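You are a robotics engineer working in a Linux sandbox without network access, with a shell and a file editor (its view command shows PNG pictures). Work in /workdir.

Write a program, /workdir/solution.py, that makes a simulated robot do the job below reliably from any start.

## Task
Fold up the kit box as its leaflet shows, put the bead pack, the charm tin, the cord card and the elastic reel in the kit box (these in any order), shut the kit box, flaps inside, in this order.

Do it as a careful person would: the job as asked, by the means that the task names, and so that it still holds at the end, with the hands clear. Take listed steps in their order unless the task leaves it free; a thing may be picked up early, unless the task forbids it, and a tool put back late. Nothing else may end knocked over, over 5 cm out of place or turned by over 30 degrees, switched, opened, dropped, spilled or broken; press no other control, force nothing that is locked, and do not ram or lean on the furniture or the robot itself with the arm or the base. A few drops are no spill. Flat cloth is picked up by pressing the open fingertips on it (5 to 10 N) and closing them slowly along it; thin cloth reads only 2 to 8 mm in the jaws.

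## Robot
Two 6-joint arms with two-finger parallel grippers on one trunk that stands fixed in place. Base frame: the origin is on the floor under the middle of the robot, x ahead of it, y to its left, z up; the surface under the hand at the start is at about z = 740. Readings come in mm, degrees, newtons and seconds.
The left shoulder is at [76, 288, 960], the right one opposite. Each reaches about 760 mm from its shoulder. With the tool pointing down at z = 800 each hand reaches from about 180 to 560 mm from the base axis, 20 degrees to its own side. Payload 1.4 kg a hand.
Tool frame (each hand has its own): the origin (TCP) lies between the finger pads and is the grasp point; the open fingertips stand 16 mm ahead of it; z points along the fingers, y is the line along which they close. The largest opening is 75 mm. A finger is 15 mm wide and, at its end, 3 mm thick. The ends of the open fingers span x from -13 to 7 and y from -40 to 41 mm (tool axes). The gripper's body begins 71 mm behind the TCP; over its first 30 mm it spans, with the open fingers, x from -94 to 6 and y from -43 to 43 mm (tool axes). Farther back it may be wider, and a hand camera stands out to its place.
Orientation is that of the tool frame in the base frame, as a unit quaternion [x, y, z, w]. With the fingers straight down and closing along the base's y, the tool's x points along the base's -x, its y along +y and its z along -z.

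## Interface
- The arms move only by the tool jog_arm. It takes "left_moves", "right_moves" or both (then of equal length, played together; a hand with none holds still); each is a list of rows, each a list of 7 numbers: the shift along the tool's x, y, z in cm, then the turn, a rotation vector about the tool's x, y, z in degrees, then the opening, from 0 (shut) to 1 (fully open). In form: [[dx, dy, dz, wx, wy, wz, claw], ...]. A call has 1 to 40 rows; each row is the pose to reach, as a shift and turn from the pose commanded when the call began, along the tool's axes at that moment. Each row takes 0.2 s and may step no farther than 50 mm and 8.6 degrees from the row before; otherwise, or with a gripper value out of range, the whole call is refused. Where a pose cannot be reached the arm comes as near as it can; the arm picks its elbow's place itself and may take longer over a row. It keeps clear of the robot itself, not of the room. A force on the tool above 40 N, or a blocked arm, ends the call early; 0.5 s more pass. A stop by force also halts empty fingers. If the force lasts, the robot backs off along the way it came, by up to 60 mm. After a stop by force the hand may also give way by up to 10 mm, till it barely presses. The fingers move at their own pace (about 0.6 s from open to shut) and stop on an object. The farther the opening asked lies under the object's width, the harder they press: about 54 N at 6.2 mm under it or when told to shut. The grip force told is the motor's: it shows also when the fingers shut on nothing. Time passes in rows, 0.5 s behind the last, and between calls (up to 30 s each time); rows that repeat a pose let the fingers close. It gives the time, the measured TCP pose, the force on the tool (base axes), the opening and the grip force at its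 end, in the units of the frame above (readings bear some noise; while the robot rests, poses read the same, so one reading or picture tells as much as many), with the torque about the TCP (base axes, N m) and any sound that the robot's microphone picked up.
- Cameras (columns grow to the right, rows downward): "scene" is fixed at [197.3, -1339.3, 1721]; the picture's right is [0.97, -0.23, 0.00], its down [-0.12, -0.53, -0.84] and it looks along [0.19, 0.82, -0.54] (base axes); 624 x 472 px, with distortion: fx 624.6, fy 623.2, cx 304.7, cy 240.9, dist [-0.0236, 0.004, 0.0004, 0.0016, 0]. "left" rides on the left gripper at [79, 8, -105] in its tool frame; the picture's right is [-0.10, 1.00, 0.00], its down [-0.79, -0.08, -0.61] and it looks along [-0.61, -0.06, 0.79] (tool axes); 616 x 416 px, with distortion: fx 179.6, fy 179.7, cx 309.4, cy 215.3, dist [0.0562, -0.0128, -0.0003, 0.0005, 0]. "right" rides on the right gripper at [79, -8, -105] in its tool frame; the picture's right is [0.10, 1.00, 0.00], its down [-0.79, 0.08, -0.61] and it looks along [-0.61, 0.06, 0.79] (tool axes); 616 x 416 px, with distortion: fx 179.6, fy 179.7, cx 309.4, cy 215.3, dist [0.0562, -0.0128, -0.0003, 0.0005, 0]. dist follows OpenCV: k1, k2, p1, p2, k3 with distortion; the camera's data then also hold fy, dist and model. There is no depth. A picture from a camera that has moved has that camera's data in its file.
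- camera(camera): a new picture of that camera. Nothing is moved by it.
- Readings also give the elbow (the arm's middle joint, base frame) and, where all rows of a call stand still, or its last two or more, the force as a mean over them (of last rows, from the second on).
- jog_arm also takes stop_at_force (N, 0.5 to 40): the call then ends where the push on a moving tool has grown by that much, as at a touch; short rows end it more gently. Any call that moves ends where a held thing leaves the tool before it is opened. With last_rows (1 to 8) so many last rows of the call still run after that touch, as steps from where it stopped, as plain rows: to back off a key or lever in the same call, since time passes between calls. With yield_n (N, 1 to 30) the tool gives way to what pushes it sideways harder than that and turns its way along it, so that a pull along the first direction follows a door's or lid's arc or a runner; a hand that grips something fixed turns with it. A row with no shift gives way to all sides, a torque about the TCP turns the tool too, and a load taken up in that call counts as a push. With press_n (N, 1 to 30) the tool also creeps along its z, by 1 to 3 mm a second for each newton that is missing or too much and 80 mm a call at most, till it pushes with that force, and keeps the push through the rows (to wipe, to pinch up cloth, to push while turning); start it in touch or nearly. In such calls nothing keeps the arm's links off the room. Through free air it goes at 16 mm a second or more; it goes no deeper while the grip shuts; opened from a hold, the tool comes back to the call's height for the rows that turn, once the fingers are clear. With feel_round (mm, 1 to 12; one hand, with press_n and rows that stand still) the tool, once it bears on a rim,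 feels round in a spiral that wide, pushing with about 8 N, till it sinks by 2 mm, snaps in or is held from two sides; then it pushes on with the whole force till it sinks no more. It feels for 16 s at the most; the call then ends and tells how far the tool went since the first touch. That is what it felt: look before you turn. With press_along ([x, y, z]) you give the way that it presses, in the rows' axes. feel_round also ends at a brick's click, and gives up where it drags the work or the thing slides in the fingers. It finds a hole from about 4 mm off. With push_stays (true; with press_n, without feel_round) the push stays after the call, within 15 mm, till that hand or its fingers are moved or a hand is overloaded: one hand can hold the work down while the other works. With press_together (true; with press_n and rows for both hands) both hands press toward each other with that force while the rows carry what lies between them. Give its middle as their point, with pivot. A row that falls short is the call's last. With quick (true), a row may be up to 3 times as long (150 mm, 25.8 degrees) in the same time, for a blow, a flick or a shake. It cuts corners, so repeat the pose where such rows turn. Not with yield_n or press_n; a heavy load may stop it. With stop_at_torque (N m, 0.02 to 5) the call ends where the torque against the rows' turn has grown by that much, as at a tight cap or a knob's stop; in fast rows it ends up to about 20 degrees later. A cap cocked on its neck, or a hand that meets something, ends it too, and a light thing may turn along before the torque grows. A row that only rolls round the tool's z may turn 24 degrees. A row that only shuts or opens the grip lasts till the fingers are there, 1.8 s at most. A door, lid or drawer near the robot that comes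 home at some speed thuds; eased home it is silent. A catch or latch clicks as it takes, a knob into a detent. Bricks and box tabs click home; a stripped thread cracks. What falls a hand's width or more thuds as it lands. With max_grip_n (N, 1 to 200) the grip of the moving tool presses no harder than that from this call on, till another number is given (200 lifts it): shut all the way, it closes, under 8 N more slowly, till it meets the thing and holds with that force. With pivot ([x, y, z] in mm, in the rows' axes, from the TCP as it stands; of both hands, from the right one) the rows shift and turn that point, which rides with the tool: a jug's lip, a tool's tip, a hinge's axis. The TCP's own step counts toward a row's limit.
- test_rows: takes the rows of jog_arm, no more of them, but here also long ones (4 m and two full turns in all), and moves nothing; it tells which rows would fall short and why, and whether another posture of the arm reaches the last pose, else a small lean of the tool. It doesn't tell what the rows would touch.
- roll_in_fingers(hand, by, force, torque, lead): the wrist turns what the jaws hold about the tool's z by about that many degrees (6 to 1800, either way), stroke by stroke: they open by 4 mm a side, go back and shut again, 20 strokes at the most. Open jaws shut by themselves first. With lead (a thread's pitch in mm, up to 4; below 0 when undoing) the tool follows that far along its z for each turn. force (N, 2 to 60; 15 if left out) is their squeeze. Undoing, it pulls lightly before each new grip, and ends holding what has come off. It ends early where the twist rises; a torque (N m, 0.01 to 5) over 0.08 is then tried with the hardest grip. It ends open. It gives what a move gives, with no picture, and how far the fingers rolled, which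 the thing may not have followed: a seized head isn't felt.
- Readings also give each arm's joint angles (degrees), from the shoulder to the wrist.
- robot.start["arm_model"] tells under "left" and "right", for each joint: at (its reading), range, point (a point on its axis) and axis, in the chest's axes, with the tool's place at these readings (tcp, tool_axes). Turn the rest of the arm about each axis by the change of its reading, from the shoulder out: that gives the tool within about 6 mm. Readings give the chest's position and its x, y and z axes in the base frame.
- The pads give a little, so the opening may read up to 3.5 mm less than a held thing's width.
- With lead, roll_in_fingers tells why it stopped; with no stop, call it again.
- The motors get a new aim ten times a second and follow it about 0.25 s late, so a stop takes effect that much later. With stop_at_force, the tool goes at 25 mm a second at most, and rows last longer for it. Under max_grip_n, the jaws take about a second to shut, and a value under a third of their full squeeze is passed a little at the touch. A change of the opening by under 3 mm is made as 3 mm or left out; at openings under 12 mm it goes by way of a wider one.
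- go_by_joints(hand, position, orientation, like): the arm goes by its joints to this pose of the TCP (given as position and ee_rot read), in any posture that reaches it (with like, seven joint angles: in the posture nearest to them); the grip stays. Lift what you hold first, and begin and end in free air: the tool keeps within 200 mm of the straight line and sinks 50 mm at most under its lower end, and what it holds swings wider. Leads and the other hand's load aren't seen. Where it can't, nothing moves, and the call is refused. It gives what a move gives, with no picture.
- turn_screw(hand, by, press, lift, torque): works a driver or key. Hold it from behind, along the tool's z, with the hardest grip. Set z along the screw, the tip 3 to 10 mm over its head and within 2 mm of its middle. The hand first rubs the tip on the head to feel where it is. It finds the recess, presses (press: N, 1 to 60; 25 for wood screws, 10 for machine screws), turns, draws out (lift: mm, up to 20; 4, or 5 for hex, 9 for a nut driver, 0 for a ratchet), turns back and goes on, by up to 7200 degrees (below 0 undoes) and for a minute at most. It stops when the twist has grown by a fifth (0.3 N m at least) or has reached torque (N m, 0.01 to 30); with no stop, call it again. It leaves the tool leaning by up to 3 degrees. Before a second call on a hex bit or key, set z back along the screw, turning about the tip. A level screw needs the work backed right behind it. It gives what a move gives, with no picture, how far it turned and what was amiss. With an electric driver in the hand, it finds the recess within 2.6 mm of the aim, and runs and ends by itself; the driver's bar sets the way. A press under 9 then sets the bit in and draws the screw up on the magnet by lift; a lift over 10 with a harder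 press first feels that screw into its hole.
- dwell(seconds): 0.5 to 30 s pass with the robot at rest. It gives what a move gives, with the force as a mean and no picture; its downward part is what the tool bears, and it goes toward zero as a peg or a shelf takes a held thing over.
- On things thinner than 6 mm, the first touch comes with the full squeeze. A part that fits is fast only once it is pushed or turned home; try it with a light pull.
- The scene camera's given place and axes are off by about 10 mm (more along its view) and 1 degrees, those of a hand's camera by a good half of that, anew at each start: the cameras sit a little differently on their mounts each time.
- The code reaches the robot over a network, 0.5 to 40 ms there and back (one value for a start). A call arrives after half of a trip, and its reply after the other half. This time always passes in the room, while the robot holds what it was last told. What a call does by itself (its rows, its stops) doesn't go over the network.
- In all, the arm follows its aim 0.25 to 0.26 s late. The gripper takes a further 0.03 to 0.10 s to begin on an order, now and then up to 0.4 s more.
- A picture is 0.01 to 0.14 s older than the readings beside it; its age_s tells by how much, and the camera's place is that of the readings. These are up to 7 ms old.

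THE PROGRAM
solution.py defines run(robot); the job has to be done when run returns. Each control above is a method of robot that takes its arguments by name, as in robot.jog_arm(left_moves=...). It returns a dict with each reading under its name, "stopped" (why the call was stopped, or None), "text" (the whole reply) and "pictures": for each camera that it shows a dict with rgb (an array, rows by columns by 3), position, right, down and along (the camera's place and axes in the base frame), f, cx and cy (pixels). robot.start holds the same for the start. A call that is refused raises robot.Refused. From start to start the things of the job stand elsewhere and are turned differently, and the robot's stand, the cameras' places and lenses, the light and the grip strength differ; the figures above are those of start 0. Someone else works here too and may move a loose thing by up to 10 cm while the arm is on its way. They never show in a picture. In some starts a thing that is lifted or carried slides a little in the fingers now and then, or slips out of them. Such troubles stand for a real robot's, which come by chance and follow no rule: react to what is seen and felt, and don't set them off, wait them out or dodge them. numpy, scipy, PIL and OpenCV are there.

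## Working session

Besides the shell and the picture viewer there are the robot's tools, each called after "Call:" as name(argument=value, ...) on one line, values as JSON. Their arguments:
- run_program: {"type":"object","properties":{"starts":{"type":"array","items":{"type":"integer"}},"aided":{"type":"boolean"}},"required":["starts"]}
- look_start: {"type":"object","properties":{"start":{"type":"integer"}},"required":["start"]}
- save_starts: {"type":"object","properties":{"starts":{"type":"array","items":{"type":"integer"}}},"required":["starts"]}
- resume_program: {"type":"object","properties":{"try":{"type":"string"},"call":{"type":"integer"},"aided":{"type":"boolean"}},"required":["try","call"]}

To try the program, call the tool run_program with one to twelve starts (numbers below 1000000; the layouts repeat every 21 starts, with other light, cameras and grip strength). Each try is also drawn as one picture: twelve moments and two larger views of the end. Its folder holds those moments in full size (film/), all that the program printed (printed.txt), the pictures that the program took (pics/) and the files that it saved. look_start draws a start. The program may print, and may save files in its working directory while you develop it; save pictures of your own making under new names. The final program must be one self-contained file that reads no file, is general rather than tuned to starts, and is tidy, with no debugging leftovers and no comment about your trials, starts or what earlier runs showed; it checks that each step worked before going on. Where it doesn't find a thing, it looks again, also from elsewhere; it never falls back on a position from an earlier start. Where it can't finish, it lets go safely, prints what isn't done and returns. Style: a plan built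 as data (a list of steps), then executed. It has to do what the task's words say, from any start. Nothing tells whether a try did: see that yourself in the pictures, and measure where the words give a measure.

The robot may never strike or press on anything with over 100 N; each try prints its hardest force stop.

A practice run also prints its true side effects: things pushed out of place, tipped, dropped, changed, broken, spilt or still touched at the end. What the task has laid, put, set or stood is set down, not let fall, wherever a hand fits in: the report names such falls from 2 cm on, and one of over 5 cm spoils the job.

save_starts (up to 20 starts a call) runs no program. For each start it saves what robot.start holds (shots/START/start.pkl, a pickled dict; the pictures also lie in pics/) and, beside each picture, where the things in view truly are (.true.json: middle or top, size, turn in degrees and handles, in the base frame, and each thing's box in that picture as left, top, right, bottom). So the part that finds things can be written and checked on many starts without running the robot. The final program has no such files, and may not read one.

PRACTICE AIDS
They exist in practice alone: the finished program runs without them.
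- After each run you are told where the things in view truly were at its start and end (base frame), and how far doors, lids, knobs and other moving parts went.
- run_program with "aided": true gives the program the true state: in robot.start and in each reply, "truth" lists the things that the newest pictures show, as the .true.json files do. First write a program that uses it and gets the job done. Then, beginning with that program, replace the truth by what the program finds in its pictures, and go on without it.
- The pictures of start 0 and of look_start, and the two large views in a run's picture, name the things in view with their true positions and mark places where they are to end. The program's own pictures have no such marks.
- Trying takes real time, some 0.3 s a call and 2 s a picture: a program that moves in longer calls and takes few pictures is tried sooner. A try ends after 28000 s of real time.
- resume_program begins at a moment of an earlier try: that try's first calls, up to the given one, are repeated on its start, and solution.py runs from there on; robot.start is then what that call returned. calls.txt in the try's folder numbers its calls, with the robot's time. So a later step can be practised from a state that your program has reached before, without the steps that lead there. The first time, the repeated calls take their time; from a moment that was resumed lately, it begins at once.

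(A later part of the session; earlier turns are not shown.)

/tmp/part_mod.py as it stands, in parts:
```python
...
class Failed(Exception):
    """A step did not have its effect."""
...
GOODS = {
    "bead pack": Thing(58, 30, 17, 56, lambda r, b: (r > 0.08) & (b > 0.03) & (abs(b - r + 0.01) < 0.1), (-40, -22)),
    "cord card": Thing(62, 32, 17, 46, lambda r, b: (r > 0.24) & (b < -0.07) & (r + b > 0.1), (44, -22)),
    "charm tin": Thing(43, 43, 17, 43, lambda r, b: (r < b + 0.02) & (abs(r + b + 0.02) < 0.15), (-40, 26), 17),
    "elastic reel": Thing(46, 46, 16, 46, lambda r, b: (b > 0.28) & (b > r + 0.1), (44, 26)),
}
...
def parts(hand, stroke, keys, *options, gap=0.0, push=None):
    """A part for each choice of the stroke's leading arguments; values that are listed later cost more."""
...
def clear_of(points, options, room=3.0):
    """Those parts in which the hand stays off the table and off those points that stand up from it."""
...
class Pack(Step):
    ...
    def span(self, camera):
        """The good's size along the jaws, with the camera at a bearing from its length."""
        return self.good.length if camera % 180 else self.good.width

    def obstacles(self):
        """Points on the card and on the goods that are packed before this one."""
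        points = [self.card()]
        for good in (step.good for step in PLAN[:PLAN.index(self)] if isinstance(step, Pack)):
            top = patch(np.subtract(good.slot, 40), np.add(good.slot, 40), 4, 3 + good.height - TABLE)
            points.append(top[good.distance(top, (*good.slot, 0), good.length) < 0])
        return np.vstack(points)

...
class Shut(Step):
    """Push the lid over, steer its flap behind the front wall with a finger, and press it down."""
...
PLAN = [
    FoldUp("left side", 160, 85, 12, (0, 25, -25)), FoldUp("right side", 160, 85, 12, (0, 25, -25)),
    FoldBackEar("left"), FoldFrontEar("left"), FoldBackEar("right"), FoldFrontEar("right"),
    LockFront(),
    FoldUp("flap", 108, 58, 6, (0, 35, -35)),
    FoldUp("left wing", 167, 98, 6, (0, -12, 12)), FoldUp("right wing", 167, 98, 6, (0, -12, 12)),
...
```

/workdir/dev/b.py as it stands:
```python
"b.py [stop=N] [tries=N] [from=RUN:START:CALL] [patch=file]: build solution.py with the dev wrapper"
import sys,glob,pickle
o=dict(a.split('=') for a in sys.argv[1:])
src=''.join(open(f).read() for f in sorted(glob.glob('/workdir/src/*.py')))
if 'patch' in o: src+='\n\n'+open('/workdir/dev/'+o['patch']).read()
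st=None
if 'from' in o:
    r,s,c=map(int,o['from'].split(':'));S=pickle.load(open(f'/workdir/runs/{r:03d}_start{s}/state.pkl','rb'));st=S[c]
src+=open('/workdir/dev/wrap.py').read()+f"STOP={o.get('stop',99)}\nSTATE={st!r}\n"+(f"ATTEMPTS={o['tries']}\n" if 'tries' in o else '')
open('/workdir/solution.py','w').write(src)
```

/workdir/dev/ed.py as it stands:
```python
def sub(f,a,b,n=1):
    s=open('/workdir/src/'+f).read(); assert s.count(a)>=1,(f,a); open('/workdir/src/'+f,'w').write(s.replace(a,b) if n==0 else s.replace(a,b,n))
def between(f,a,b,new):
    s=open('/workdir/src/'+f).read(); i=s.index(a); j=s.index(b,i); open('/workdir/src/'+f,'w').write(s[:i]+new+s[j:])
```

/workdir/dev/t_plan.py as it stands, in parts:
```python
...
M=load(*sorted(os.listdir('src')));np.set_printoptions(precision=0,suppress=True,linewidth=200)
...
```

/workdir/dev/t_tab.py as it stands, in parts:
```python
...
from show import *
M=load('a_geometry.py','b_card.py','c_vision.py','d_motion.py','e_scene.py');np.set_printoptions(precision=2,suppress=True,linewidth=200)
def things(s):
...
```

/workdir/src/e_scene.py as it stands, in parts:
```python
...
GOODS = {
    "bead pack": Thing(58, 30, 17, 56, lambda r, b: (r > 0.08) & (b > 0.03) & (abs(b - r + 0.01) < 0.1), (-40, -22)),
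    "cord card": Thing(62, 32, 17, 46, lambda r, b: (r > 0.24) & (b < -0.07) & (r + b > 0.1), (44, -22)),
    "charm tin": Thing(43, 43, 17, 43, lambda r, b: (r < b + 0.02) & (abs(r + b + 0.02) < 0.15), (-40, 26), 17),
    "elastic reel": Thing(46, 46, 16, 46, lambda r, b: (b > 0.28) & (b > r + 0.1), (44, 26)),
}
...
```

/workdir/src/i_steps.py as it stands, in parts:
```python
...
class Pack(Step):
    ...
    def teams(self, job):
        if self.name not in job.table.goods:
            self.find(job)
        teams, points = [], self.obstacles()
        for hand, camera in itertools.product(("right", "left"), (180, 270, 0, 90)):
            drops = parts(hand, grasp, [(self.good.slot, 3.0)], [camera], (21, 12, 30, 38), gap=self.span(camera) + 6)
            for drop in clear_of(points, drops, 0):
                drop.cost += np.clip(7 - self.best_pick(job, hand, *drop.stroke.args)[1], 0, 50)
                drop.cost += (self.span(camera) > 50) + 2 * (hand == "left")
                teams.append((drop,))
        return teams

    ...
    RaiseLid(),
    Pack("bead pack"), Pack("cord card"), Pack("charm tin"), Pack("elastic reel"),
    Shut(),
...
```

```bash
cd /workdir && cat > /tmp/tt.py <<'EOF'
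import sys;sys.path.insert(0,'dev')
from t_plan import *
def room(pts,p):
    return max([r for r in np.arange(-6,16,1.) if M.clear_of(pts,[p],r)] or [-9])
for sl in [{'bead pack':(-42,-25),'cord card':(42,-25),'charm tin':(-42,25),'elastic reel':(42,25)},
           {'bead pack':(-40,-22),'cord card':(44,-22),'charm tin':(-40,26),'elastic reel':(44,26)},
           {'bead pack':(-41,-23),'cord card':(43,-23),'charm tin':(-41,25),'elastic reel':(43,25)}]:
    print(sl)
    for n,s in sl.items(): M.GOODS[n].slot=s
    for st in M.PLAN[11:15]:
        pts=st.obstacles();out=[]
        for camera in (180,270,0,90):
            d=M.parts('right',M.grasp,[(st.good.slot,3.0)],[camera],(21,12,30,38),gap=st.span(camera)+6)
            out.append(f"{camera}:{[int(room(pts,x)) for x in d]}")
        print('  ',st.name,*out)
EOF
python3 /tmp/tt.py; grep -n "^BALLS" -B3 -A12 src/a_geometry.py
```

```text
{'bead pack': (-42, -25), 'cord card': (42, -25), 'charm tin': (-42, 25), 'elastic reel': (42, 25)}
   bead pack 180:[-1, 0, -1, -2] 270:[9, 13, 3, -3] 0:[-1, 0, -1, -4] 90:[12, 6, 11, -6]
   cord card 180:[-1, -1, -2, -4] 270:[9, 11, 3, -3] 0:[-2, -1, -2, -3] 90:[10, 6, 10, -6]
   charm tin 180:[1, 1, 0, -2] 270:[15, 12, 15, 15] 0:[4, 2, 5, -4] 90:[4, 15, -9, -9]
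   elastic reel 180:[2, 1, 3, -4] 270:[15, 12, 15, 15] 0:[-1, 0, -2, -2] 90:[4, 15, -9, -9]
{'bead pack': (-40, -22), 'cord card': (44, -22), 'charm tin': (-40, 26), 'elastic reel': (44, 26)}
   bead pack 180:[2, 3, 2, 0] 270:[12, 15, 5, -1] 0:[2, 3, 2, -4] 90:[14, 9, 11, -9]
   cord card 180:[1, 2, 1, -4] 270:[9, 9, 5, -1] 0:[1, 2, 1, 0] 90:[9, 9, 8, -9]
   charm tin 180:[0, 1, -2, -2] 270:[15, 11, 15, 15] 0:[3, 2, 4, -4] 90:[3, 15, -9, -9]
   elastic reel 180:[1, 0, 2, -4] 270:[15, 11, 15, 13] 0:[-2, -1, -3, -3] 90:[3, 15, -9, -9]
{'bead pack': (-41, -23), 'cord card': (43, -23), 'charm tin': (-41, 25), 'elastic reel': (43, 25)}
   bead pack 180:[1, 2, 1, 0] 270:[11, 14, 4, -1] 0:[1, 2, 1, -4] 90:[13, 8, 11, -9]
   cord card 180:[0, 1, 0, -4] 270:[10, 10, 4, -1] 0:[1, 1, 0, -1] 90:[10, 8, 9, -9]
   charm tin 180:[1, 1, 0, -2] 270:[15, 12, 15, 15] 0:[4, 2, 4, -4] 90:[4, 15, -9, -9]
   elastic reel 180:[2, 1, 3, -4] 270:[15, 12, 15, 14] 0:[-1, 0, -2, -3] 90:[4, 15, -9, -9]
180-    return np.array(body + neck + camera + fingers, float)
181-
182-
183:BALLS = {hand: hand_balls(hand) for hand in HANDS}
184-
185-
186-def hands_apart(left, right):
187-    """The gap between the two hands at these tool poses."""
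188-    a, b = apply(left, BALLS["left"][:, :3]), apply(right, BALLS["right"][:, :3])
189-    return (norm(a[:, None] - b) - BALLS["left"][:, 3, None] - BALLS["right"][:, 3]).min()
190-
191-
192-BULK = np.array([84, 50, 56, 56, 70, 42, 62, 24], "f4")     # the room that is kept round the points of `links`
193-
194-
195-def links(hand, q):
```

```bash
cd /workdir && cat > /tmp/e.py <<'EOF'
import sys; sys.path.insert(0,'/workdir/dev')
from ed import *
sub('e_scene.py','(-40, -22)),','(-41, -23)),')
sub('e_scene.py','(44, -22)),','(43, -23)),')
sub('e_scene.py','(-40, 26), 17),','(-41, 25), 17),')
sub('e_scene.py','(44, 26)),','(43, 25)),')
sub('i_steps.py','''drop.cost += (self.span(camera) > 50) + 2 * (hand == "left")''','''drop.cost += (self.span(camera) > 50) + 2 * (hand == "left") + 2 * (not clear_of(points, [drop], 6))''')
EOF
python3 /tmp/e.py
cat > dev/p7.py <<'EOF'
_on_side = on_side
def on_side(hand, camera, along, pitch, out=0.0):
    return _on_side(hand, camera, 33 if along == 23 else along, pitch, out)
EOF
python3 dev/b.py from=84:190:247 patch=p7.py stop=11
(for s in 0 1 2 3 4 5 6 7 8 9; do python3 dev/t_plan.py $s; done > /tmp/plan_after_a.txt 2>&1; for s in 10 11 12 13 14 15 16 17 18 19; do python3 dev/t_plan.py $s; done > /tmp/plan_after_b.txt 2>&1) > /dev/null 2>&1 &
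```

```text
(no output)
```

Call:
resume_program(try="084_start190", call=247, aided=true)

```text
start 190: the program ran to its end; ended at 797 s after 230 calls; force stops 0; side effects: none; picture: runs/086_start190/film.png
truly, at the start (base frame, mm): kit box middle [422.0, 62.0, 741.0], turned -123.0 degrees; bead pack middle [338.0, -139.0, 754.0], turned -127.0 degrees; kit box inside top [423.0, 61.0, 743.0], turned -123.0 degrees; charm tin middle [393.0, -182.0, 754.0], turned -127.0 degrees; cord card middle [453.0, -227.0, 754.0], turned -127.0 degrees; elastic reel middle [512.0, -273.0, 754.0], turned -127.0 degrees; kit box wall top middle [329.0, 122.0, 741.0], turned to -0.0 degrees (shut 90.0, open 0.0); kit box front wall middle [350.0, 108.0, 741.0], turned to -0.0 degrees (shut 90.0, open 0.0); kit box inner wall middle [308.0, 135.0, 741.0], turned to 0.0 degrees (shut 90.0, open 0.0); kit box right front ear middle [284.0, 10.0, 741.0], turned to -0.0 degrees (shut 90.0, open 0.0); beige goods board middle [425.0, -206.0, 743.0], turned -127.0 degrees; kit box right side middle [358.0, -37.0, 741.0], turned to 0.0 degrees (shut 90.0, open 0.0); kit box left front ear middle [412.0, 209.0, 741.0], turned to -0.0 degrees (shut 90.0, open 0.0); kit box left side middle [486.0, 161.0, 741.0], turned to 0.0 degrees (shut 90.0, open 0.0); kit box back wall middle [494.0, 16.0, 741.0], turned to -0.0 degrees (shut 90.0, open 0.0); kit box right back ear middle [430.0, -83.0, 741.0], turned to 0.0 degrees (shut 90.0, open 0.0)
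truly, at the end (base frame, mm): kit box middle [464.0, 30.0, 741.0], turned -20.0 degrees; bead pack middle [338.0, -139.0, 754.0], turned -127.0 degrees; kit box inside top [464.0, 31.0, 743.0], turned -20.0 degrees; charm tin middle [393.0, -182.0, 754.0], turned -127.0 degrees; cord card middle [453.0, -227.0, 754.0], turned -127.0 degrees; elastic reel middle [512.0, -273.0, 754.0], turned -127.0 degrees; kit box lid flap middle [527.0, 207.0, 859.0], turned to 56.4 degrees (shut 90.0, open 0.0); kit box left lid wing middle [424.0, 189.0, 819.0], turned to 93.4 degrees (shut 90.0, open 0.0); kit box lid middle [512.0, 165.0, 805.0], turned to 0.4 degrees (shut 90.0, open 0.0); kit box wall top middle [443.0, -28.0, 785.0], turned to 81.5 degrees (shut 90.0, open 0.0); kit box right lid wing middle [593.0, 128.0, 819.0], turned to 100.7 degrees (shut 90.0, open 0.0); kit box right side middle [555.0, -3.0, 763.0], turned to 88.6 degrees (shut 90.0, open 0.0); kit box inner wall middle [444.0, -24.0, 764.0], turned to 97.4 degrees (shut 90.0, open 0.0); kit box right back ear middle [552.0, 60.0, 763.0], turned to 96.6 degrees (shut 90.0, open 0.0); kit box front wall middle [442.0, -31.0, 763.0], turned to 89.4 degrees (shut 90.0, open 0.0); kit box back wall middle [491.0, 106.0, 755.0], turned to 38.3 degrees (shut 90.0, open 0.0)
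truly, parts that move: kit box wall top turns from 90 (shut) to 0 (open) degrees: -0 at the start, -0 to 96.9 on the way, 81.5 at the end; kit box front wall turns from 90 (shut) to 0 (open) degrees: -0 at the start, -0 to 91.2 on the way, 89.4 at the end; kit box inner wall turns from 90 (shut) to 0 (open) degrees: 0 at the start, 0 to 109.9 on the way, 97.4 at the end; kit box right front ear turns from 90 (shut) to 0 (open) degrees: -0 at the start, -0 to 104.1 on the way, 89.5 at the end; kit box right side turns from 90 (shut) to 0 (open) degrees: 0 at the start, 0 to 92.1 on the way, 88.6 at the end; kit box left front ear turns from 90 (shut) to 0 (open) degrees: -0 at the start, -0 to 99.9 on the way, 89.5 at the end; kit box left side turns from 90 (shut) to 0 (open) degrees: 0 at the start, 0 to 90.3 on the way, 89.9 at the end; kit box back wall turns from 90 (shut) to 0 (open) degrees: -0 at the start, -0.2 to 79.4 on the way, 38.3 at the end
```

```bash
cd /workdir; grep -E "^==|team@|FAILED|scanned|rbe=|slide" runs/086_start190/log.txt | cut -c1-190; cat runs/086_start190/printed.txt | head;  cat /tmp/plan_after_a.txt /tmp/plan_after_b.txt | sed 's/>[-0-9,]* */> /g'
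```

```text
== 6 raise and lock the front wall @247 409s real 0s
   team@247 [('r', [-1, -15, 25]), ('l', ['right', 90, 23, 42])] margin 8
252 pinch/grip L(92,34,14)e(-5,1,-5)g2G52 RS=90 rbe=48 box(-4,0,0;-1;t0)
273 roll/follow L(96,33,14)e(-5,2,-5)F(0,3,-11)g2G52 R(-19,-60,14)e(-2,-6,-2)F(0,-6,-5)g26G3 fw=88 iw=61 rfe=90 lfe=90 rbe=46 box(0,-3,-1;1;t0)
289 p1987 L(99,36,18)e(3,-1,4)g24 rbe=71 box(3,0,0;1;t0)
   scanned lbe=88(88) rbe=70(71)
== 4 fold in the right back ear @292 465s real 200s
   slide 494,65,5 -> 359,65,-63 of 359,65,-63 [('left', 90, 10, -15)]
   team@302 [('r', ['right', 50, 18]), ('l', [[-35, 0], 180, 18, 10, 1])] margin 11
313 p1816 L(-39,-4,4)e(-4,-4,2)F(0,0,-10) R(57,57,22)e(-1,-5,-5)F(0,-1,0) rbe=120
314 p1816 L(-39,-4,4)e(-4,-4,2)F(0,0,-10) R(80,23,25)e(6,-2,-3)F(1,-1,0) rbe=168
315 p1816 L(-39,-4,4)e(-4,-4,2)F(0,0,-10) R(85,19,26)e(-4,2,-2)F(1,0,0) rbe=172
316 p1817 L(-39,-4,4)e(-4,-4,2)F(0,0,-10) R(57,69,23)e(-2,0,-1) rbe=98
   scanned RS=86(89) rbe=100(97)
== 7 fold up the flap @324 526s real 320s
   slide 354,64,-63 -> 489,4,12 of 489,4,12 [('left', 90, -15, 10)]
   team@334 [('l', ['flap', 0, 14, 1])] margin 11
   scanned flap=9(10)
358 p1772/stroke L(-4,219,17)e(-4,6,2)F(0,0,-8)g50G2 rbe=97 flap=68
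   scanned flap=33(34)
   scanned flap=57(56)
== 8 fold up the left wing @376 606s real 494s
   team@376 [('l', ['left wing', 0, 14, -1])] margin 11
   scanned lw=21(24)
   scanned lw=96(94)
== 9 fold up the right wing @405 656s real 603s
   slide 483,-1,12 -> 513,-1,72 of 513,-1,72 [('left', 90, 10, 30)]
   team@415 [('l', ['right wing', 0, 7, 1])] margin 9
   scanned rw=24(26)
   scanned rw=102(101)
== 10 raise the lid @444 729s real 764s
   slide 510,-2,71 -> 465,28,-19 of 465,28,-19 [('left', 90, 10, 30)]
   team@454 [('l', [-35, 36, 1]), ('r', [[35, 8], 270, 32, 6, -1])] margin 10
   scanned bw=36(39) lid=4(0)
== 11 put the bead pack in the box @477 797s real 929s
== end @477 797s real 929s {'wt': 81.5, 'fw': 89.4, 'iw': 97.4, 'rfe': 89.5, 'RS': 88.6, 'lfe': 89.5, 'LS': 89.9, 'bw': 38.8, 'rbe': 96.6, 'rw': 100.7, 'lbe': 88.1, 'lid': 0.4, 'lw': 93.4, '
0 ls8 > rs10 lbe11 lfe10 rbe11 rfe11 > lfw10 f7 lw7 > rw11 > l9 bp8 cc8 ct11 er8 shut11 64s
1 > ls11 rs10 lbe11 > lfe10 rbe11 > rfe10 > lfw10 f6 lw7 > rw10 > l10 bp10 cc10 ct11 er10 shut11 81s
2 ls7 > rs11 lbe11 > lfe9 rbe11 rfe10 > > lfw10 f10 > lw11 > rw11 > l11 bp9 cc10 ct10 er10 shut11 82s
3 ls10 > > rs8 lbe10 > lfe10 rbe11 rfe10 > lfw7 f7 lw7 > rw10 > l10 bp10 cc10 ct11 er10 shut11 86s
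4 ls10 > > rs10 lbe11 > lfe10 rbe11 rfe10 > > lfw9 f9 > lw11 > rw11 > l10 bp10 cc10 ct10 er10 shut10 101s
5 ls11 > rs8 lbe8 > lfe10 rbe10 rfe10 > lfw7 f7 > lw11 > rw10 > l10 bp10 cc10 ct10 er10 shut11 63s
6 ls9 > rs8 lbe9 > lfe10 > rbe11 rfe11 > lfw10 > f7 lw7 > rw7 > l10 bp10 cc8 ct11 er10 shut11 77s
7 ls10 > rs10 > lbe9 lfe8 > rbe10 > rfe5 > **lfw3** > f8 > lw10 > rw7 > l8 bp7 cc8 ct10 er9 shut11 104s
8 ls6 > rs8 lbe11 lfe10 rbe11 rfe10 > > lfw11 f8 > lw11 > rw10 > l11 bp10 cc10 ct10 er10 shut11 79s
9 ls7 > rs10 lbe11 lfe10 rbe11 rfe10 > > lfw11 f9 > lw7 rw9 > l10 bp10 cc10 ct11 er10 shut11 78s
10 ls10 rs9 lbe11 lfe11 rbe10 > rfe10 > > lfw11 f10 > lw10 > > rw10 > l10 bp10 cc10 ct11 er10 shut11 77s
```

```bash
cd /workdir
cat > dev/p8.py <<'EOF'
_perform = Shut.perform
def perform(self, job, *team):
    _perform(self, job, *team)
    if not getattr(self, 'again', 0):
        self.again = 1
        raise Failed("test")
Shut.perform = perform
EOF
cp -r src dev/bak/src087; python3 dev/b.py patch=p8.py; sleep 420; cat /tmp/plan_after_b.txt | sed 's/>[-0-9,]* */> /g'; df -h /workdir | tail -1
```

```text
10 ls10 rs9 lbe11 lfe11 rbe10 > rfe10 > > lfw11 f10 > lw10 > > rw10 > l10 bp10 cc10 ct11 er10 shut11 77s
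11 ls9 > > rs9 lbe11 lfe10 rbe11 rfe10 > > lfw10 f8 > lw11 > rw11 > l10 bp10 cc10 ct10 er10 shut11 98s
12 > ls10 > rs7 lbe8 > lfe10 rbe10 rfe10 > lfw9 f9 > lw11 > rw11 > l11 bp10 cc10 ct10 er10 shut11 74s
13 ls10 > rs10 lbe11 > lfe10 rbe11 rfe10 > > lfw11 f10 > lw9 rw11 > l10 bp10 cc10 ct11 er10 shut11 83s
14 > > ls11 rs10 lbe11 lfe10 rbe11 rfe10 > > lfw10 f10 > lw10 rw10 > l10 bp10 cc10 ct11 er10 shut10 92s
15 ls8 > rs5 lbe10 lfe6 > rbe10 rfe10 > lfw11 f7 > lw8 rw11 > l8 bp7 cc8 ct11 er10 shut11 79s
/dev/vda        252G  2.9G   79G   4% /
```

Call:
run_program(starts=[205,300,301,302,303,304,305,306,307,308,309,310], aided=true)

```text
start 205: the program ran to its end; ended at 1076 s after 666 calls; force stops 0; side effects: none; picture: runs/087_start205/film.png
truly, at the start (base frame, mm): kit box middle [449.0, 259.0, 741.0], turned -117.0 degrees; bead pack middle [537.0, -15.0, 754.0], turned 113.0 degrees; kit box inside top [450.0, 258.0, 743.0], turned -117.0 degrees; charm tin middle [473.0, -42.0, 754.0], turned 113.0 degrees; cord card middle [404.0, -72.0, 754.0], turned 113.0 degrees; elastic reel middle [335.0, -102.0, 754.0], turned 113.0 degrees; kit box front wall middle [372.0, 298.0, 741.0], turned to -0.0 degrees (shut 90.0, open 0.0); kit box wall top middle [350.0, 309.0, 741.0], turned to -0.0 degrees (shut 90.0, open 0.0); kit box inner wall middle [328.0, 320.0, 741.0], turned to 0.0 degrees (shut 90.0, open 0.0); kit box right front ear middle [317.0, 194.0, 741.0], turned to -0.0 degrees (shut 90.0, open 0.0); beige goods board middle [436.0, -58.0, 743.0], turned 113.0 degrees; kit box right side middle [395.0, 154.0, 741.0], turned to 0.0 degrees (shut 90.0, open 0.0); kit box left front ear middle [424.0, 404.0, 741.0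], turned to -0.0 degrees (shut 90.0, open 0.0); kit box left side middle [502.0, 364.0, 741.0], turned to 0.0 degrees (shut 90.0, open 0.0); kit box back wall middle [525.0, 220.0, 741.0], turned to -0.0 degrees (shut 90.0, open 0.0); kit box right back ear middle [471.0, 115.0, 741.0], turned to 0.0 degrees (shut 90.0, open 0.0)
truly, at the end (base frame, mm): kit box middle [390.0, 148.0, 741.0], turned -18.0 degrees; kit box inside top [391.0, 150.0, 743.0], turned -18.0 degrees; kit box lid middle [392.0, 153.0, 781.0], turned to 94.3 degrees (shut 90.0, open 0.0); kit box wall top middle [371.0, 90.0, 785.0], turned to 80.1 degrees (shut 90.0, open 0.0); kit box back wall middle [411.0, 209.0, 763.0], turned to 88.9 degrees (shut 90.0, open 0.0); kit box inner wall middle [372.0, 94.0, 765.0], turned to 98.8 degrees (shut 90.0, open 0.0); kit box lid flap middle [373.0, 97.0, 761.0], turned to 85.6 degrees (shut 90.0, open 0.0); kit box left lid wing middle [306.0, 180.0, 765.0], turned to 98.0 degrees (shut 90.0, open 0.0); kit box front wall middle [370.0, 87.0, 763.0], turned to 89.4 degrees (shut 90.0, open 0.0); kit box left back ear middle [341.0, 229.0, 763.0], turned to 89.5 degrees (shut 90.0, open 0.0); kit box left side middle [299.0, 178.0, 763.0], turned to 89.9 degrees (shut 90.0, open 0.0); kit box right side middle [482.0, 117.0, 763.0], turned to 89.6 degrees (shut 90.0, open 0.0); beige goods board middle [436.0, -58.0, 743.0], turned 113.0 degrees
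truly, parts that move: kit box front wall turns from 90 (shut) to 0 (open) degrees: -0 at the start, -0 to 90.7 on the way, 89.4 at the end; kit box wall top turns from 90 (shut) to 0 (open) degrees: -0 at the start, -0 to 97.4 on the way, 80.1 at the end; kit box inner wall turns from 90 (shut) to 0 (open) degrees: 0 at the start, 0 to 111.9 on the way, 98.8 at the end; kit box right front ear turns from 90 (shut) to 0 (open) degrees: -0 at the start, -17.5 to 165.5 on the way, 89.5 at the end; kit box right side turns from 90 (shut) to 0 (open) degrees: 0 at the start, 0 to 144.1 on the way, 89.6 at the end; kit box left front ear turns from 90 (shut) to 0 (open) degrees: -0 at the start, -17.5 to 165.1 on the way, 89.5 at the end; kit box left side turns from 90 (shut) to 0 (open) degrees: 0 at the start, 0 to 144.1 on the way, 89.9 at the end; kit box back wall turns from 90 (shut) to 0 (open) degrees: -0 at the start, -0.3 to 90.6 on the way, 88.9 at the end
fold up the left side: a pose was out of reach
fold up the left side: a pose was out of reach
shut the box: test

start 300: the program ran to its end; ended at 951 s after 614 calls; force stops 0; side effects: none; picture: runs/087_start300/film.png
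truly, at the start (base frame, mm): kit box middle [435.0, 186.0, 741.0], turned -88.0 degrees; bead pack middle [442.0, -32.0, 754.0], turned -121.0 degrees; kit box inside top [436.0, 186.0, 743.0], turned -88.0 degrees; charm tin middle [502.0, -68.0, 754.0], turned -121.0 degrees; cord card middle [566.0, -107.0, 754.0], turned -121.0 degrees; elastic reel middle [630.0, -147.0, 754.0], turned -121.0 degrees; kit box right front ear middle [350.0, 66.0, 741.0], turned to -0.0 degrees (shut 90.0, open 0.0); kit box inner wall middle [300.0, 182.0, 741.0], turned to 0.0 degrees (shut 90.0, open 0.0); kit box wall top middle [324.0, 183.0, 741.0], turned to -0.0 degrees (shut 90.0, open 0.0); kit box front wall middle [349.0, 184.0, 741.0], turned to -0.0 degrees (shut 90.0, open 0.0); kit box right side middle [438.0, 68.0, 741.0], turned to 0.0 degrees (shut 90.0, open 0.0); kit box left front ear middle [344.0, 302.0, 741.0], turned to -0.0 degrees (shut 90.0, open 0.0); kit box right back ear middle [523.0, 71.0, 741.0], turned to 0.0 degrees (shut 90.0, open 0.0); kit box back wall middle [520.0, 189.0, 741.0], turned to -0.0 degrees (shut 90.0, open 0.0); kit box left side middle [431.0, 304.0, 741.0], turned to 0.0 degrees (shut 90.0, open 0.0); beige goods board middle [536.0, -89.0, 743.0], turned -121.0 degrees
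truly, at the end (base frame, mm): kit box middle [371.0, 151.0, 741.0], turned -18.0 degrees; kit box inside top [372.0, 153.0, 743.0], turned -18.0 degrees; kit box lid middle [374.0, 158.0, 781.0], turned to 95.9 degrees (shut 90.0, open 0.0); kit box wall top middle [353.0, 93.0, 785.0], turned to 80.9 degrees (shut 90.0, open 0.0); kit box back wall middle [391.0, 213.0, 763.0], turned to 87.3 degrees (shut 90.0, open 0.0); kit box inner wall middle [354.0, 96.0, 764.0], turned to 98.0 degrees (shut 90.0, open 0.0); kit box lid flap middle [356.0, 101.0, 761.0], turned to 83.7 degrees (shut 90.0, open 0.0); kit box front wall middle [352.0, 90.0, 763.0], turned to 89.4 degrees (shut 90.0, open 0.0); kit box left lid wing middle [287.0, 183.0, 765.0], turned to 95.4 degrees (shut 90.0, open 0.0); kit box left back ear middle [321.0, 231.0, 763.0], turned to 89.4 degrees (shut 90.0, open 0.0); kit box left side middle [279.0, 180.0, 763.0], turned to 90.0 degrees (shut 90.0, open 0.0); kit box right side middle [463.0, 122.0, 763.0], turned to 90.7 degrees (shut 90.0, open 0.0); beige goods board middle [537.0, -89.0, 743.0], turned -121.0 degrees
truly, parts that move: kit box right front ear turns from 90 (shut) to 0 (open) degrees: -0 at the start, -14.6 to 165.6 on the way, 89.6 at the end; kit box inner wall turns from 90 (shut) to 0 (open) degrees: 0 at the start, 0 to 110.5 on the way, 98 at the end; kit box wall top turns from 90 (shut) to 0 (open) degrees: -0 at the start, -0 to 98.7 on the way, 80.9 at the end; kit box front wall turns from 90 (shut) to 0 (open) degrees: -0 at the start, -0 to 90.7 on the way, 89.4 at the end; kit box right side turns from 90 (shut) to 0 (open) degrees: 0 at the start, 0 to 141.3 on the way, 90.7 at the end; kit box left front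 ear turns from 90 (shut) to 0 (open) degrees: -0 at the start, -22 to 164.7 on the way, 89.5 at the end; kit box right back ear turns from 90 (shut) to 0 (open) degrees: 0 at the start, -14.6 to 172 on the way, 89.4 at the end; kit box back wall turns from 90 (shut) to 0 (open) degrees: -0 at the start, -0.2 to 90.6 on the way, 87.3 at the end
shut the box: test

start 301: the program ran to its end; ended at 951 s after 569 calls; force stops 0; side effects: none; picture: runs/087_start301/film.png
truly, at the start (base frame, mm): kit box middle [494.0, 216.0, 741.0], turned -81.0 degrees; bead pack middle [606.0, -111.0, 754.0], turned 59.0 degrees; kit box inside top [495.0, 216.0, 743.0], turned -81.0 degrees; charm tin middle [546.0, -74.0, 754.0], turned 59.0 degrees; cord card middle [482.0, -35.0, 754.0], turned 59.0 degrees; elastic reel middle [418.0, 4.0, 754.0], turned 59.0 degrees; kit box inner wall middle [360.0, 195.0, 741.0], turned to -0.0 degrees (shut 90.0, open 0.0); kit box wall top middle [384.0, 199.0, 741.0], turned to -0.0 degrees (shut 90.0, open 0.0); kit box front wall middle [409.0, 203.0, 741.0], turned to -0.0 degrees (shut 90.0, open 0.0); kit box right front ear middle [426.0, 86.0, 741.0], turned to -0.0 degrees (shut 90.0, open 0.0); kit box left front ear middle [388.0, 319.0, 741.0], turned to -0.0 degrees (shut 90.0, open 0.0); kit box right side middle [512.0, 100.0, 741.0], turned to 0.0 degrees (shut 90.0, open 0.0); kit box left side middle [475.0, 333.0, 741.0], turned to 0.0 degrees (shut 90.0, open 0.0); kit box back wall middle [578.0, 230.0, 741.0], turned to -0.0 degrees (shut 90.0, open 0.0); kit box right back ear middle [596.0, 113.0, 741.0], turned to 0.0 degrees (shut 90.0, open 0.0); beige goods board middle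 [512.0, -53.0, 743.0], turned 59.0 degrees
truly, at the end (base frame, mm): kit box middle [456.0, 137.0, 741.0], turned -10.0 degrees; kit box inside top [456.0, 139.0, 743.0], turned -10.0 degrees; kit box lid middle [457.0, 144.0, 781.0], turned to 95.9 degrees (shut 90.0, open 0.0); kit box wall top middle [444.0, 77.0, 785.0], turned to 84.5 degrees (shut 90.0, open 0.0); kit box back wall middle [467.0, 201.0, 763.0], turned to 87.3 degrees (shut 90.0, open 0.0); kit box inner wall middle [445.0, 81.0, 764.0], turned to 94.5 degrees (shut 90.0, open 0.0); kit box lid flap middle [446.0, 85.0, 761.0], turned to 83.6 degrees (shut 90.0, open 0.0); kit box left lid wing middle [368.0, 158.0, 765.0], turned to 98.7 degrees (shut 90.0, open 0.0); kit box front wall middle [444.0, 74.0, 763.0], turned to 89.3 degrees (shut 90.0, open 0.0); kit box left back ear middle [396.0, 210.0, 763.0], turned to 89.4 degrees (shut 90.0, open 0.0); kit box left side middle [361.0, 155.0, 763.0], turned to 90.1 degrees (shut 90.0, open 0.0); kit box right side middle [550.0, 119.0, 763.0], turned to 89.8 degrees (shut 90.0, open 0.0); beige goods board middle [512.0, -53.0, 743.0], turned 59.0 degrees
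truly, parts that move: kit box inner wall turns from 90 (shut) to 0 (open) degrees: -0 at the start, -0 to 109.7 on the way, 94.5 at the end; kit box wall top turns from 90 (shut) to 0 (open) degrees: -0 at the start, -0 to 97.3 on the way, 84.5 at the end; kit box front wall turns from 90 (shut) to 0 (open) degrees: -0 at the start, -0 to 90.7 on the way, 89.3 at the end; kit box right front ear turns from 90 (shut) to 0 (open) degrees: -0 at the start, -8.3 to 165.9 on the way, 89.5 at the end; kit box left front ear turns from 90 (shut) to 0 (open) degrees: -0 at the start, -18.1 to 164.2 on the way, 89.5 at the end; kit box right side turns from 90 (shut) to 0 (open) degrees: 0 at the start, 0 to 138.3 on the way, 89.8 at the end; kit box left side turns from 90 (shut) to 0 (open) degrees: 0 at the start, 0 to 142.4 on the way, 90.1 at the end; kit box back wall turns from 90 (shut) to 0 (open) degrees: -0 at the start, -0.2 to 90.6 on the way, 87.3 at the end
shut the box: test

start 302: the program ran to its end; ended at 867 s after 536 calls; force stops 0; side effects: none; picture: runs/087_start302/film.png
truly, at the start (base frame, mm): kit box middle [482.0, 84.0, 741.0], turned -111.0 degrees; bead pack middle [452.0, -125.0, 754.0], turned -101.0 degrees; kit box inside top [484.0, 84.0, 743.0], turned -111.0 degrees; charm tin middle [521.0, -138.0, 754.0], turned -101.0 degrees; cord card middle [594.0, -153.0, 754.0], turned -101.0 degrees; elastic reel middle [668.0, -167.0, 754.0], turned -101.0 degrees; kit box inner wall middle [357.0, 134.0, 741.0], turned to 0.0 degrees (shut 90.0, open 0.0); kit box wall top middle [379.0, 125.0, 741.0], turned to -0.0 degrees (shut 90.0, open 0.0); kit box right front ear middle [358.0, 6.0, 741.0],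 turned to -0.0 degrees (shut 90.0, open 0.0); kit box front wall middle [402.0, 116.0, 741.0], turned to -0.0 degrees (shut 90.0, open 0.0); kit box right side middle [439.0, -26.0, 741.0], turned to 0.0 degrees (shut 90.0, open 0.0); kit box left front ear middle [443.0, 226.0, 741.0], turned to -0.0 degrees (shut 90.0, open 0.0); kit box right back ear middle [519.0, -56.0, 741.0], turned to 0.0 degrees (shut 90.0, open 0.0); beige goods board middle [560.0, -146.0, 743.0], turned -101.0 degrees; kit box left side middle [525.0, 195.0, 741.0], turned to 0.0 degrees (shut 90.0, open 0.0); kit box back wall middle [562.0, 53.0, 741.0], turned to -0.0 degrees (shut 90.0, open 0.0)
truly, at the end (base frame, mm): kit box middle [384.0, 144.0, 741.0], turned -26.0 degrees; kit box inside top [385.0, 145.0, 743.0], turned -26.0 degrees; kit box lid middle [387.0, 150.0, 781.0], turned to 95.9 degrees (shut 90.0, open 0.0); kit box wall top middle [357.0, 89.0, 785.0], turned to 80.5 degrees (shut 90.0, open 0.0); kit box back wall middle [413.0, 202.0, 763.0], turned to 87.3 degrees (shut 90.0, open 0.0); kit box inner wall middle [359.0, 92.0, 765.0], turned to 98.4 degrees (shut 90.0, open 0.0); kit box lid flap middle [361.0, 96.0, 761.0], turned to 83.7 degrees (shut 90.0, open 0.0); kit box front wall middle [356.0, 86.0, 763.0], turned to 89.4 degrees (shut 90.0, open 0.0); kit box right lid wing middle [467.0, 109.0, 765.0], turned to 98.2 degrees (shut 90.0, open 0.0); kit box right side middle [471.0, 101.0, 763.0], turned to 89.8 degrees (shut 90.0, open 0.0); beige goods board middle [561.0, -147.0, 743.0], turned -101.0 degrees
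truly, parts that move: kit box inner wall turns from 90 (shut) to 0 (open) degrees: 0 at the start, 0 to 110.4 on the way, 98.4 at the end; kit box wall top turns from 90 (shut) to 0 (open) degrees: -0 at the start, -0 to 98 on the way, 80.5 at the end; kit box right front ear turns from 90 (shut) to 0 (open) degrees: -0 at the start, -10.5 to 165.6 on the way, 89.5 at the end; kit box front wall turns from 90 (shut) to 0 (open) degrees: -0 at the start, -0 to 90.7 on the way, 89.4 at the end; kit box right side turns from 90 (shut) to 0 (open) degrees: 0 at the start, 0 to 139.4 on the way, 89.8 at the end; kit box left front ear turns from 90 (shut) to 0 (open) degrees: -0 at the start, -24.2 to 165 on the way, 89.5 at the end; kit box right back ear turns from 90 (shut) to 0 (open) degrees: 0 at the start, -10.5 to 172 on the way, 89.4 at the end; kit box left side turns from 90 (shut) to 0 (open) degrees: 0 at the start, 0 to 144.6 on the way, 89.8 at the end
shut the box: test

start 303: the program ran to its end; ended at 850 s after 534 calls; force stops 1, the hardest at 40 N; side effects: none; picture: runs/087_start303/film.png
truly, at the start (base frame, mm): kit box middle [480.0, -1.0, 741.0], turned -26.0 degrees; bead pack middle [469.0, -234.0, 754.0], turned -99.0 degrees; kit box inside top [481.0, 1.0, 743.0], turned -26.0 degrees; charm tin middle [538.0, -244.0, 754.0], turned -99.0 degrees; cord card middle [613.0, -256.0, 754.0], turned -99.0 degrees; elastic reel middle [687.0, -267.0, 754.0], turned -99.0 degrees; kit box left front ear middle [336.0, -29.0, 741.0], turned to -0.0 degrees (shut 90.0, open 0.0); kit box left side middle [374.0, 51.0, 741.0], turned to 0.0 degrees (shut 90.0, open 0.0); kit box left back ear middle [411.0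, 127.0, 741.0], turned to 0.0 degrees (shut 90.0, open 0.0); kit box front wall middle [443.0, -78.0, 741.0], turned to -0.0 degrees (shut 90.0, open 0.0); kit box wall top middle [432.0, -100.0, 741.0], turned to -0.0 degrees (shut 90.0, open 0.0); kit box inner wall middle [422.0, -122.0, 741.0], turned to 0.0 degrees (shut 90.0, open 0.0); kit box left lid wing middle [456.0, 198.0, 741.0], turned to 0.0 degrees (shut 90.0, open 0.0); kit box back wall middle [517.0, 77.0, 741.0], turned to -0.0 degrees (shut 90.0, open 0.0); kit box lid middle [552.0, 149.0, 741.0], turned to -0.0 degrees (shut 90.0, open 0.0); kit box right front ear middle [548.0, -131.0, 741.0], turned to -0.0 degrees (shut 90.0, open 0.0)
truly, at the end (base frame, mm): kit box middle [496.0, -13.0, 741.0], turned -25.0 degrees; kit box inside top [496.0, -11.0, 743.0], turned -25.0 degrees; kit box lid middle [499.0, -7.0, 781.0], turned to 95.9 degrees (shut 90.0, open 0.0); kit box wall top middle [470.0, -68.0, 785.0], turned to 82.6 degrees (shut 90.0, open 0.0); kit box back wall middle [523.0, 46.0, 763.0], turned to 87.3 degrees (shut 90.0, open 0.0); kit box left lid wing middle [416.0, 29.0, 765.0], turned to 97.1 degrees (shut 90.0, open 0.0); kit box left back ear middle [456.0, 73.0, 763.0], turned to 89.4 degrees (shut 90.0, open 0.0); kit box inner wall middle [472.0, -65.0, 764.0], turned to 96.5 degrees (shut 90.0, open 0.0); kit box lid flap middle [474.0, -61.0, 761.0], turned to 83.6 degrees (shut 90.0, open 0.0); kit box left side middle [408.0, 27.0, 763.0], turned to 89.9 degrees (shut 90.0, open 0.0); kit box front wall middle [469.0, -71.0, 763.0], turned to 89.4 degrees (shut 90.0, open 0.0); kit box right side middle [584.0, -53.0, 763.0], turned to 89.8 degrees (shut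 90.0, open 0.0); beige goods board middle [579.0, -251.0, 743.0], turned -99.0 degrees; box leaflet middle [890.0, 98.0, 873.0], turned -75.0 degrees
truly, parts that move: kit box left front ear turns from 90 (shut) to 0 (open) degrees: -0 at the start, -12.3 to 165.2 on the way, 89.5 at the end; kit box left side turns from 90 (shut) to 0 (open) degrees: 0 at the start, 0 to 140.2 on the way, 89.9 at the end; kit box left back ear turns from 90 (shut) to 0 (open) degrees: 0 at the start, -12.2 to 169.1 on the way, 89.4 at the end; kit box front wall turns from 90 (shut) to 0 (open) degrees: -0 at the start, -0 to 91.4 on the way, 89.4 at the end; kit box wall top turns from 90 (shut) to 0 (open) degrees: -0 at the start, -0 to 97.9 on the way, 82.6 at the end; kit box inner wall turns from 90 (shut) to 0 (open) degrees: 0 at the start, 0 to 109.9 on the way, 96.5 at the end; kit box left lid wing turns from 90 (shut) to 0 (open) degrees: 0 at the start, 0 to 162.2 on the way, 97.1 at the end; kit box back wall turns from 90 (shut) to 0 (open) degrees: -0 at the start, -0.4 to 90.6 on the way, 87.3 at the end
shut the box: test

start 304: the program ran to its end; ended at 853 s after 525 calls; force stops 0; side effects: none; picture: runs/087_start304/film.png
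truly, at the start (base frame, mm): kit box middle [438.0, 17.0, 741.0], turned -75.0 degrees; bead pack middle [389.0, -201.0, 754.0], turned -85.0 degrees; kit box inside top [440.0, 17.0, 743.0], turned -75.0 degrees; charm tin middle [459.0, -195.0, 754.0], turned -85.0 degrees; cord card middle [534.0, -189.0, 754.0], turned -85.0 degrees; elastic reel middle [609.0, -183.0, 754.0], turned -85.0 degrees; kit box left front ear middle [323.0, 108.0, 741.0], turned to -0.0 degrees (shut 90.0, open 0.0); kit box front wall middle [355.0, -5.0, 741.0], turned to -0.0 degrees (shut 90.0, open 0.0); kit box wall top middle [331.0, -12.0, 741.0], turned to -0.0 degrees (shut 90.0, open 0.0); kit box left side middle [408.0, 131.0, 741.0], turned to 0.0 degrees (shut 90.0, open 0.0); kit box inner wall middle [308.0, -18.0, 741.0], turned to -0.0 degrees (shut 90.0, open 0.0); kit box left back ear middle [490.0, 153.0, 741.0], turned to 0.0 degrees (shut 90.0, open 0.0); kit box back wall middle [521.0, 39.0, 741.0], turned to -0.0 degrees (shut 90.0, open 0.0); kit box right front ear middle [384.0, -120.0, 741.0], turned to -0.0 degrees (shut 90.0, open 0.0); kit box right side middle [469.0, -97.0, 741.0], turned to 0.0 degrees (shut 90.0, open 0.0); kit box left lid wing middle [574.0, 165.0, 741.0], turned to 0.0 degrees (shut 90.0, open 0.0)
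truly, at the end (base frame, mm): kit box middle [434.0, 101.0, 741.0], turned -23.0 degrees; kit box inside top [434.0, 103.0, 743.0], turned -23.0 degrees; kit box lid middle [436.0, 107.0, 781.0], turned to 94.9 degrees (shut 90.0, open 0.0); kit box wall top middle [410.0, 45.0, 785.0], turned to 81.7 degrees (shut 90.0, open 0.0); kit box back wall middle [459.0, 161.0, 763.0], turned to 88.3 degrees (shut 90.0, open 0.0); kit box inner wall middle [411.0, 49.0, 764.0], turned to 97.3 degrees (shut 90.0, open 0.0); kit box lid flap middle [413.0, 52.0, 761.0], turned to 84.9 degrees (shut 90.0, open 0.0); kit box front wall middle [409.0, 42.0, 763.0], turned to 89.4 degrees (shut 90.0, open 0.0); kit box left lid wing middle [352.0, 140.0, 765.0], turned to 95.1 degrees (shut 90.0, open 0.0); kit box left back ear middle [391.0, 186.0, 763.0], turned to 89.4 degrees (shut 90.0, open 0.0); kit box left side middle [345.0, 139.0, 763.0], turned to 89.6 degrees (shut 90.0, open 0.0); kit box right lid wing middle [518.0, 70.0, 765.0], turned to 97.0 degrees (shut 90.0, open 0.0); kit box right side middle [523.0, 64.0, 763.0], turned to 90.0 degrees (shut 90.0, open 0.0); beige goods board middle [499.0, -192.0, 743.0], turned -86.0 degrees
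truly, parts that move: kit box left front ear turns from 90 (shut) to 0 (open) degrees: -0 at the start, -0.5 to 164.5 on the way, 89.5 at the end; kit box front wall turns from 90 (shut) to 0 (open) degrees: -0 at the start, -0 to 91.3 on the way, 89.4 at the end; kit box wall top turns from 90 (shut) to 0 (open) degrees: -0 at the start, -0 to 98 on the way, 81.7 at the end; kit box left side turns from 90 (shut) to 0 (open) degrees: 0 at the start, 0 to 134.4 on the way, 89.6 at the end; kit box inner wall turns from 90 (shut) to 0 (open) degrees: -0 at the start, -0 to 110.4 on the way, 97.3 at the end; kit box left back ear turns from 90 (shut) to 0 (open) degrees: 0 at the start, -0.5 to 171.7 on the way, 89.4 at the end; kit box back wall turns from 90 (shut) to 0 (open) degrees: -0 at the start, -0.3 to 90.6 on the way, 88.3 at the end; kit box right front ear turns from 90 (shut) to 0 (open) degrees: -0 at the start, -12.1 to 164.7 on the way, 89.5 at the end
shut the box: test

start 305: the program ran to its end; ended at 922 s after 545 calls; force stops 0; side effects: none; picture: runs/087_start305/film.png
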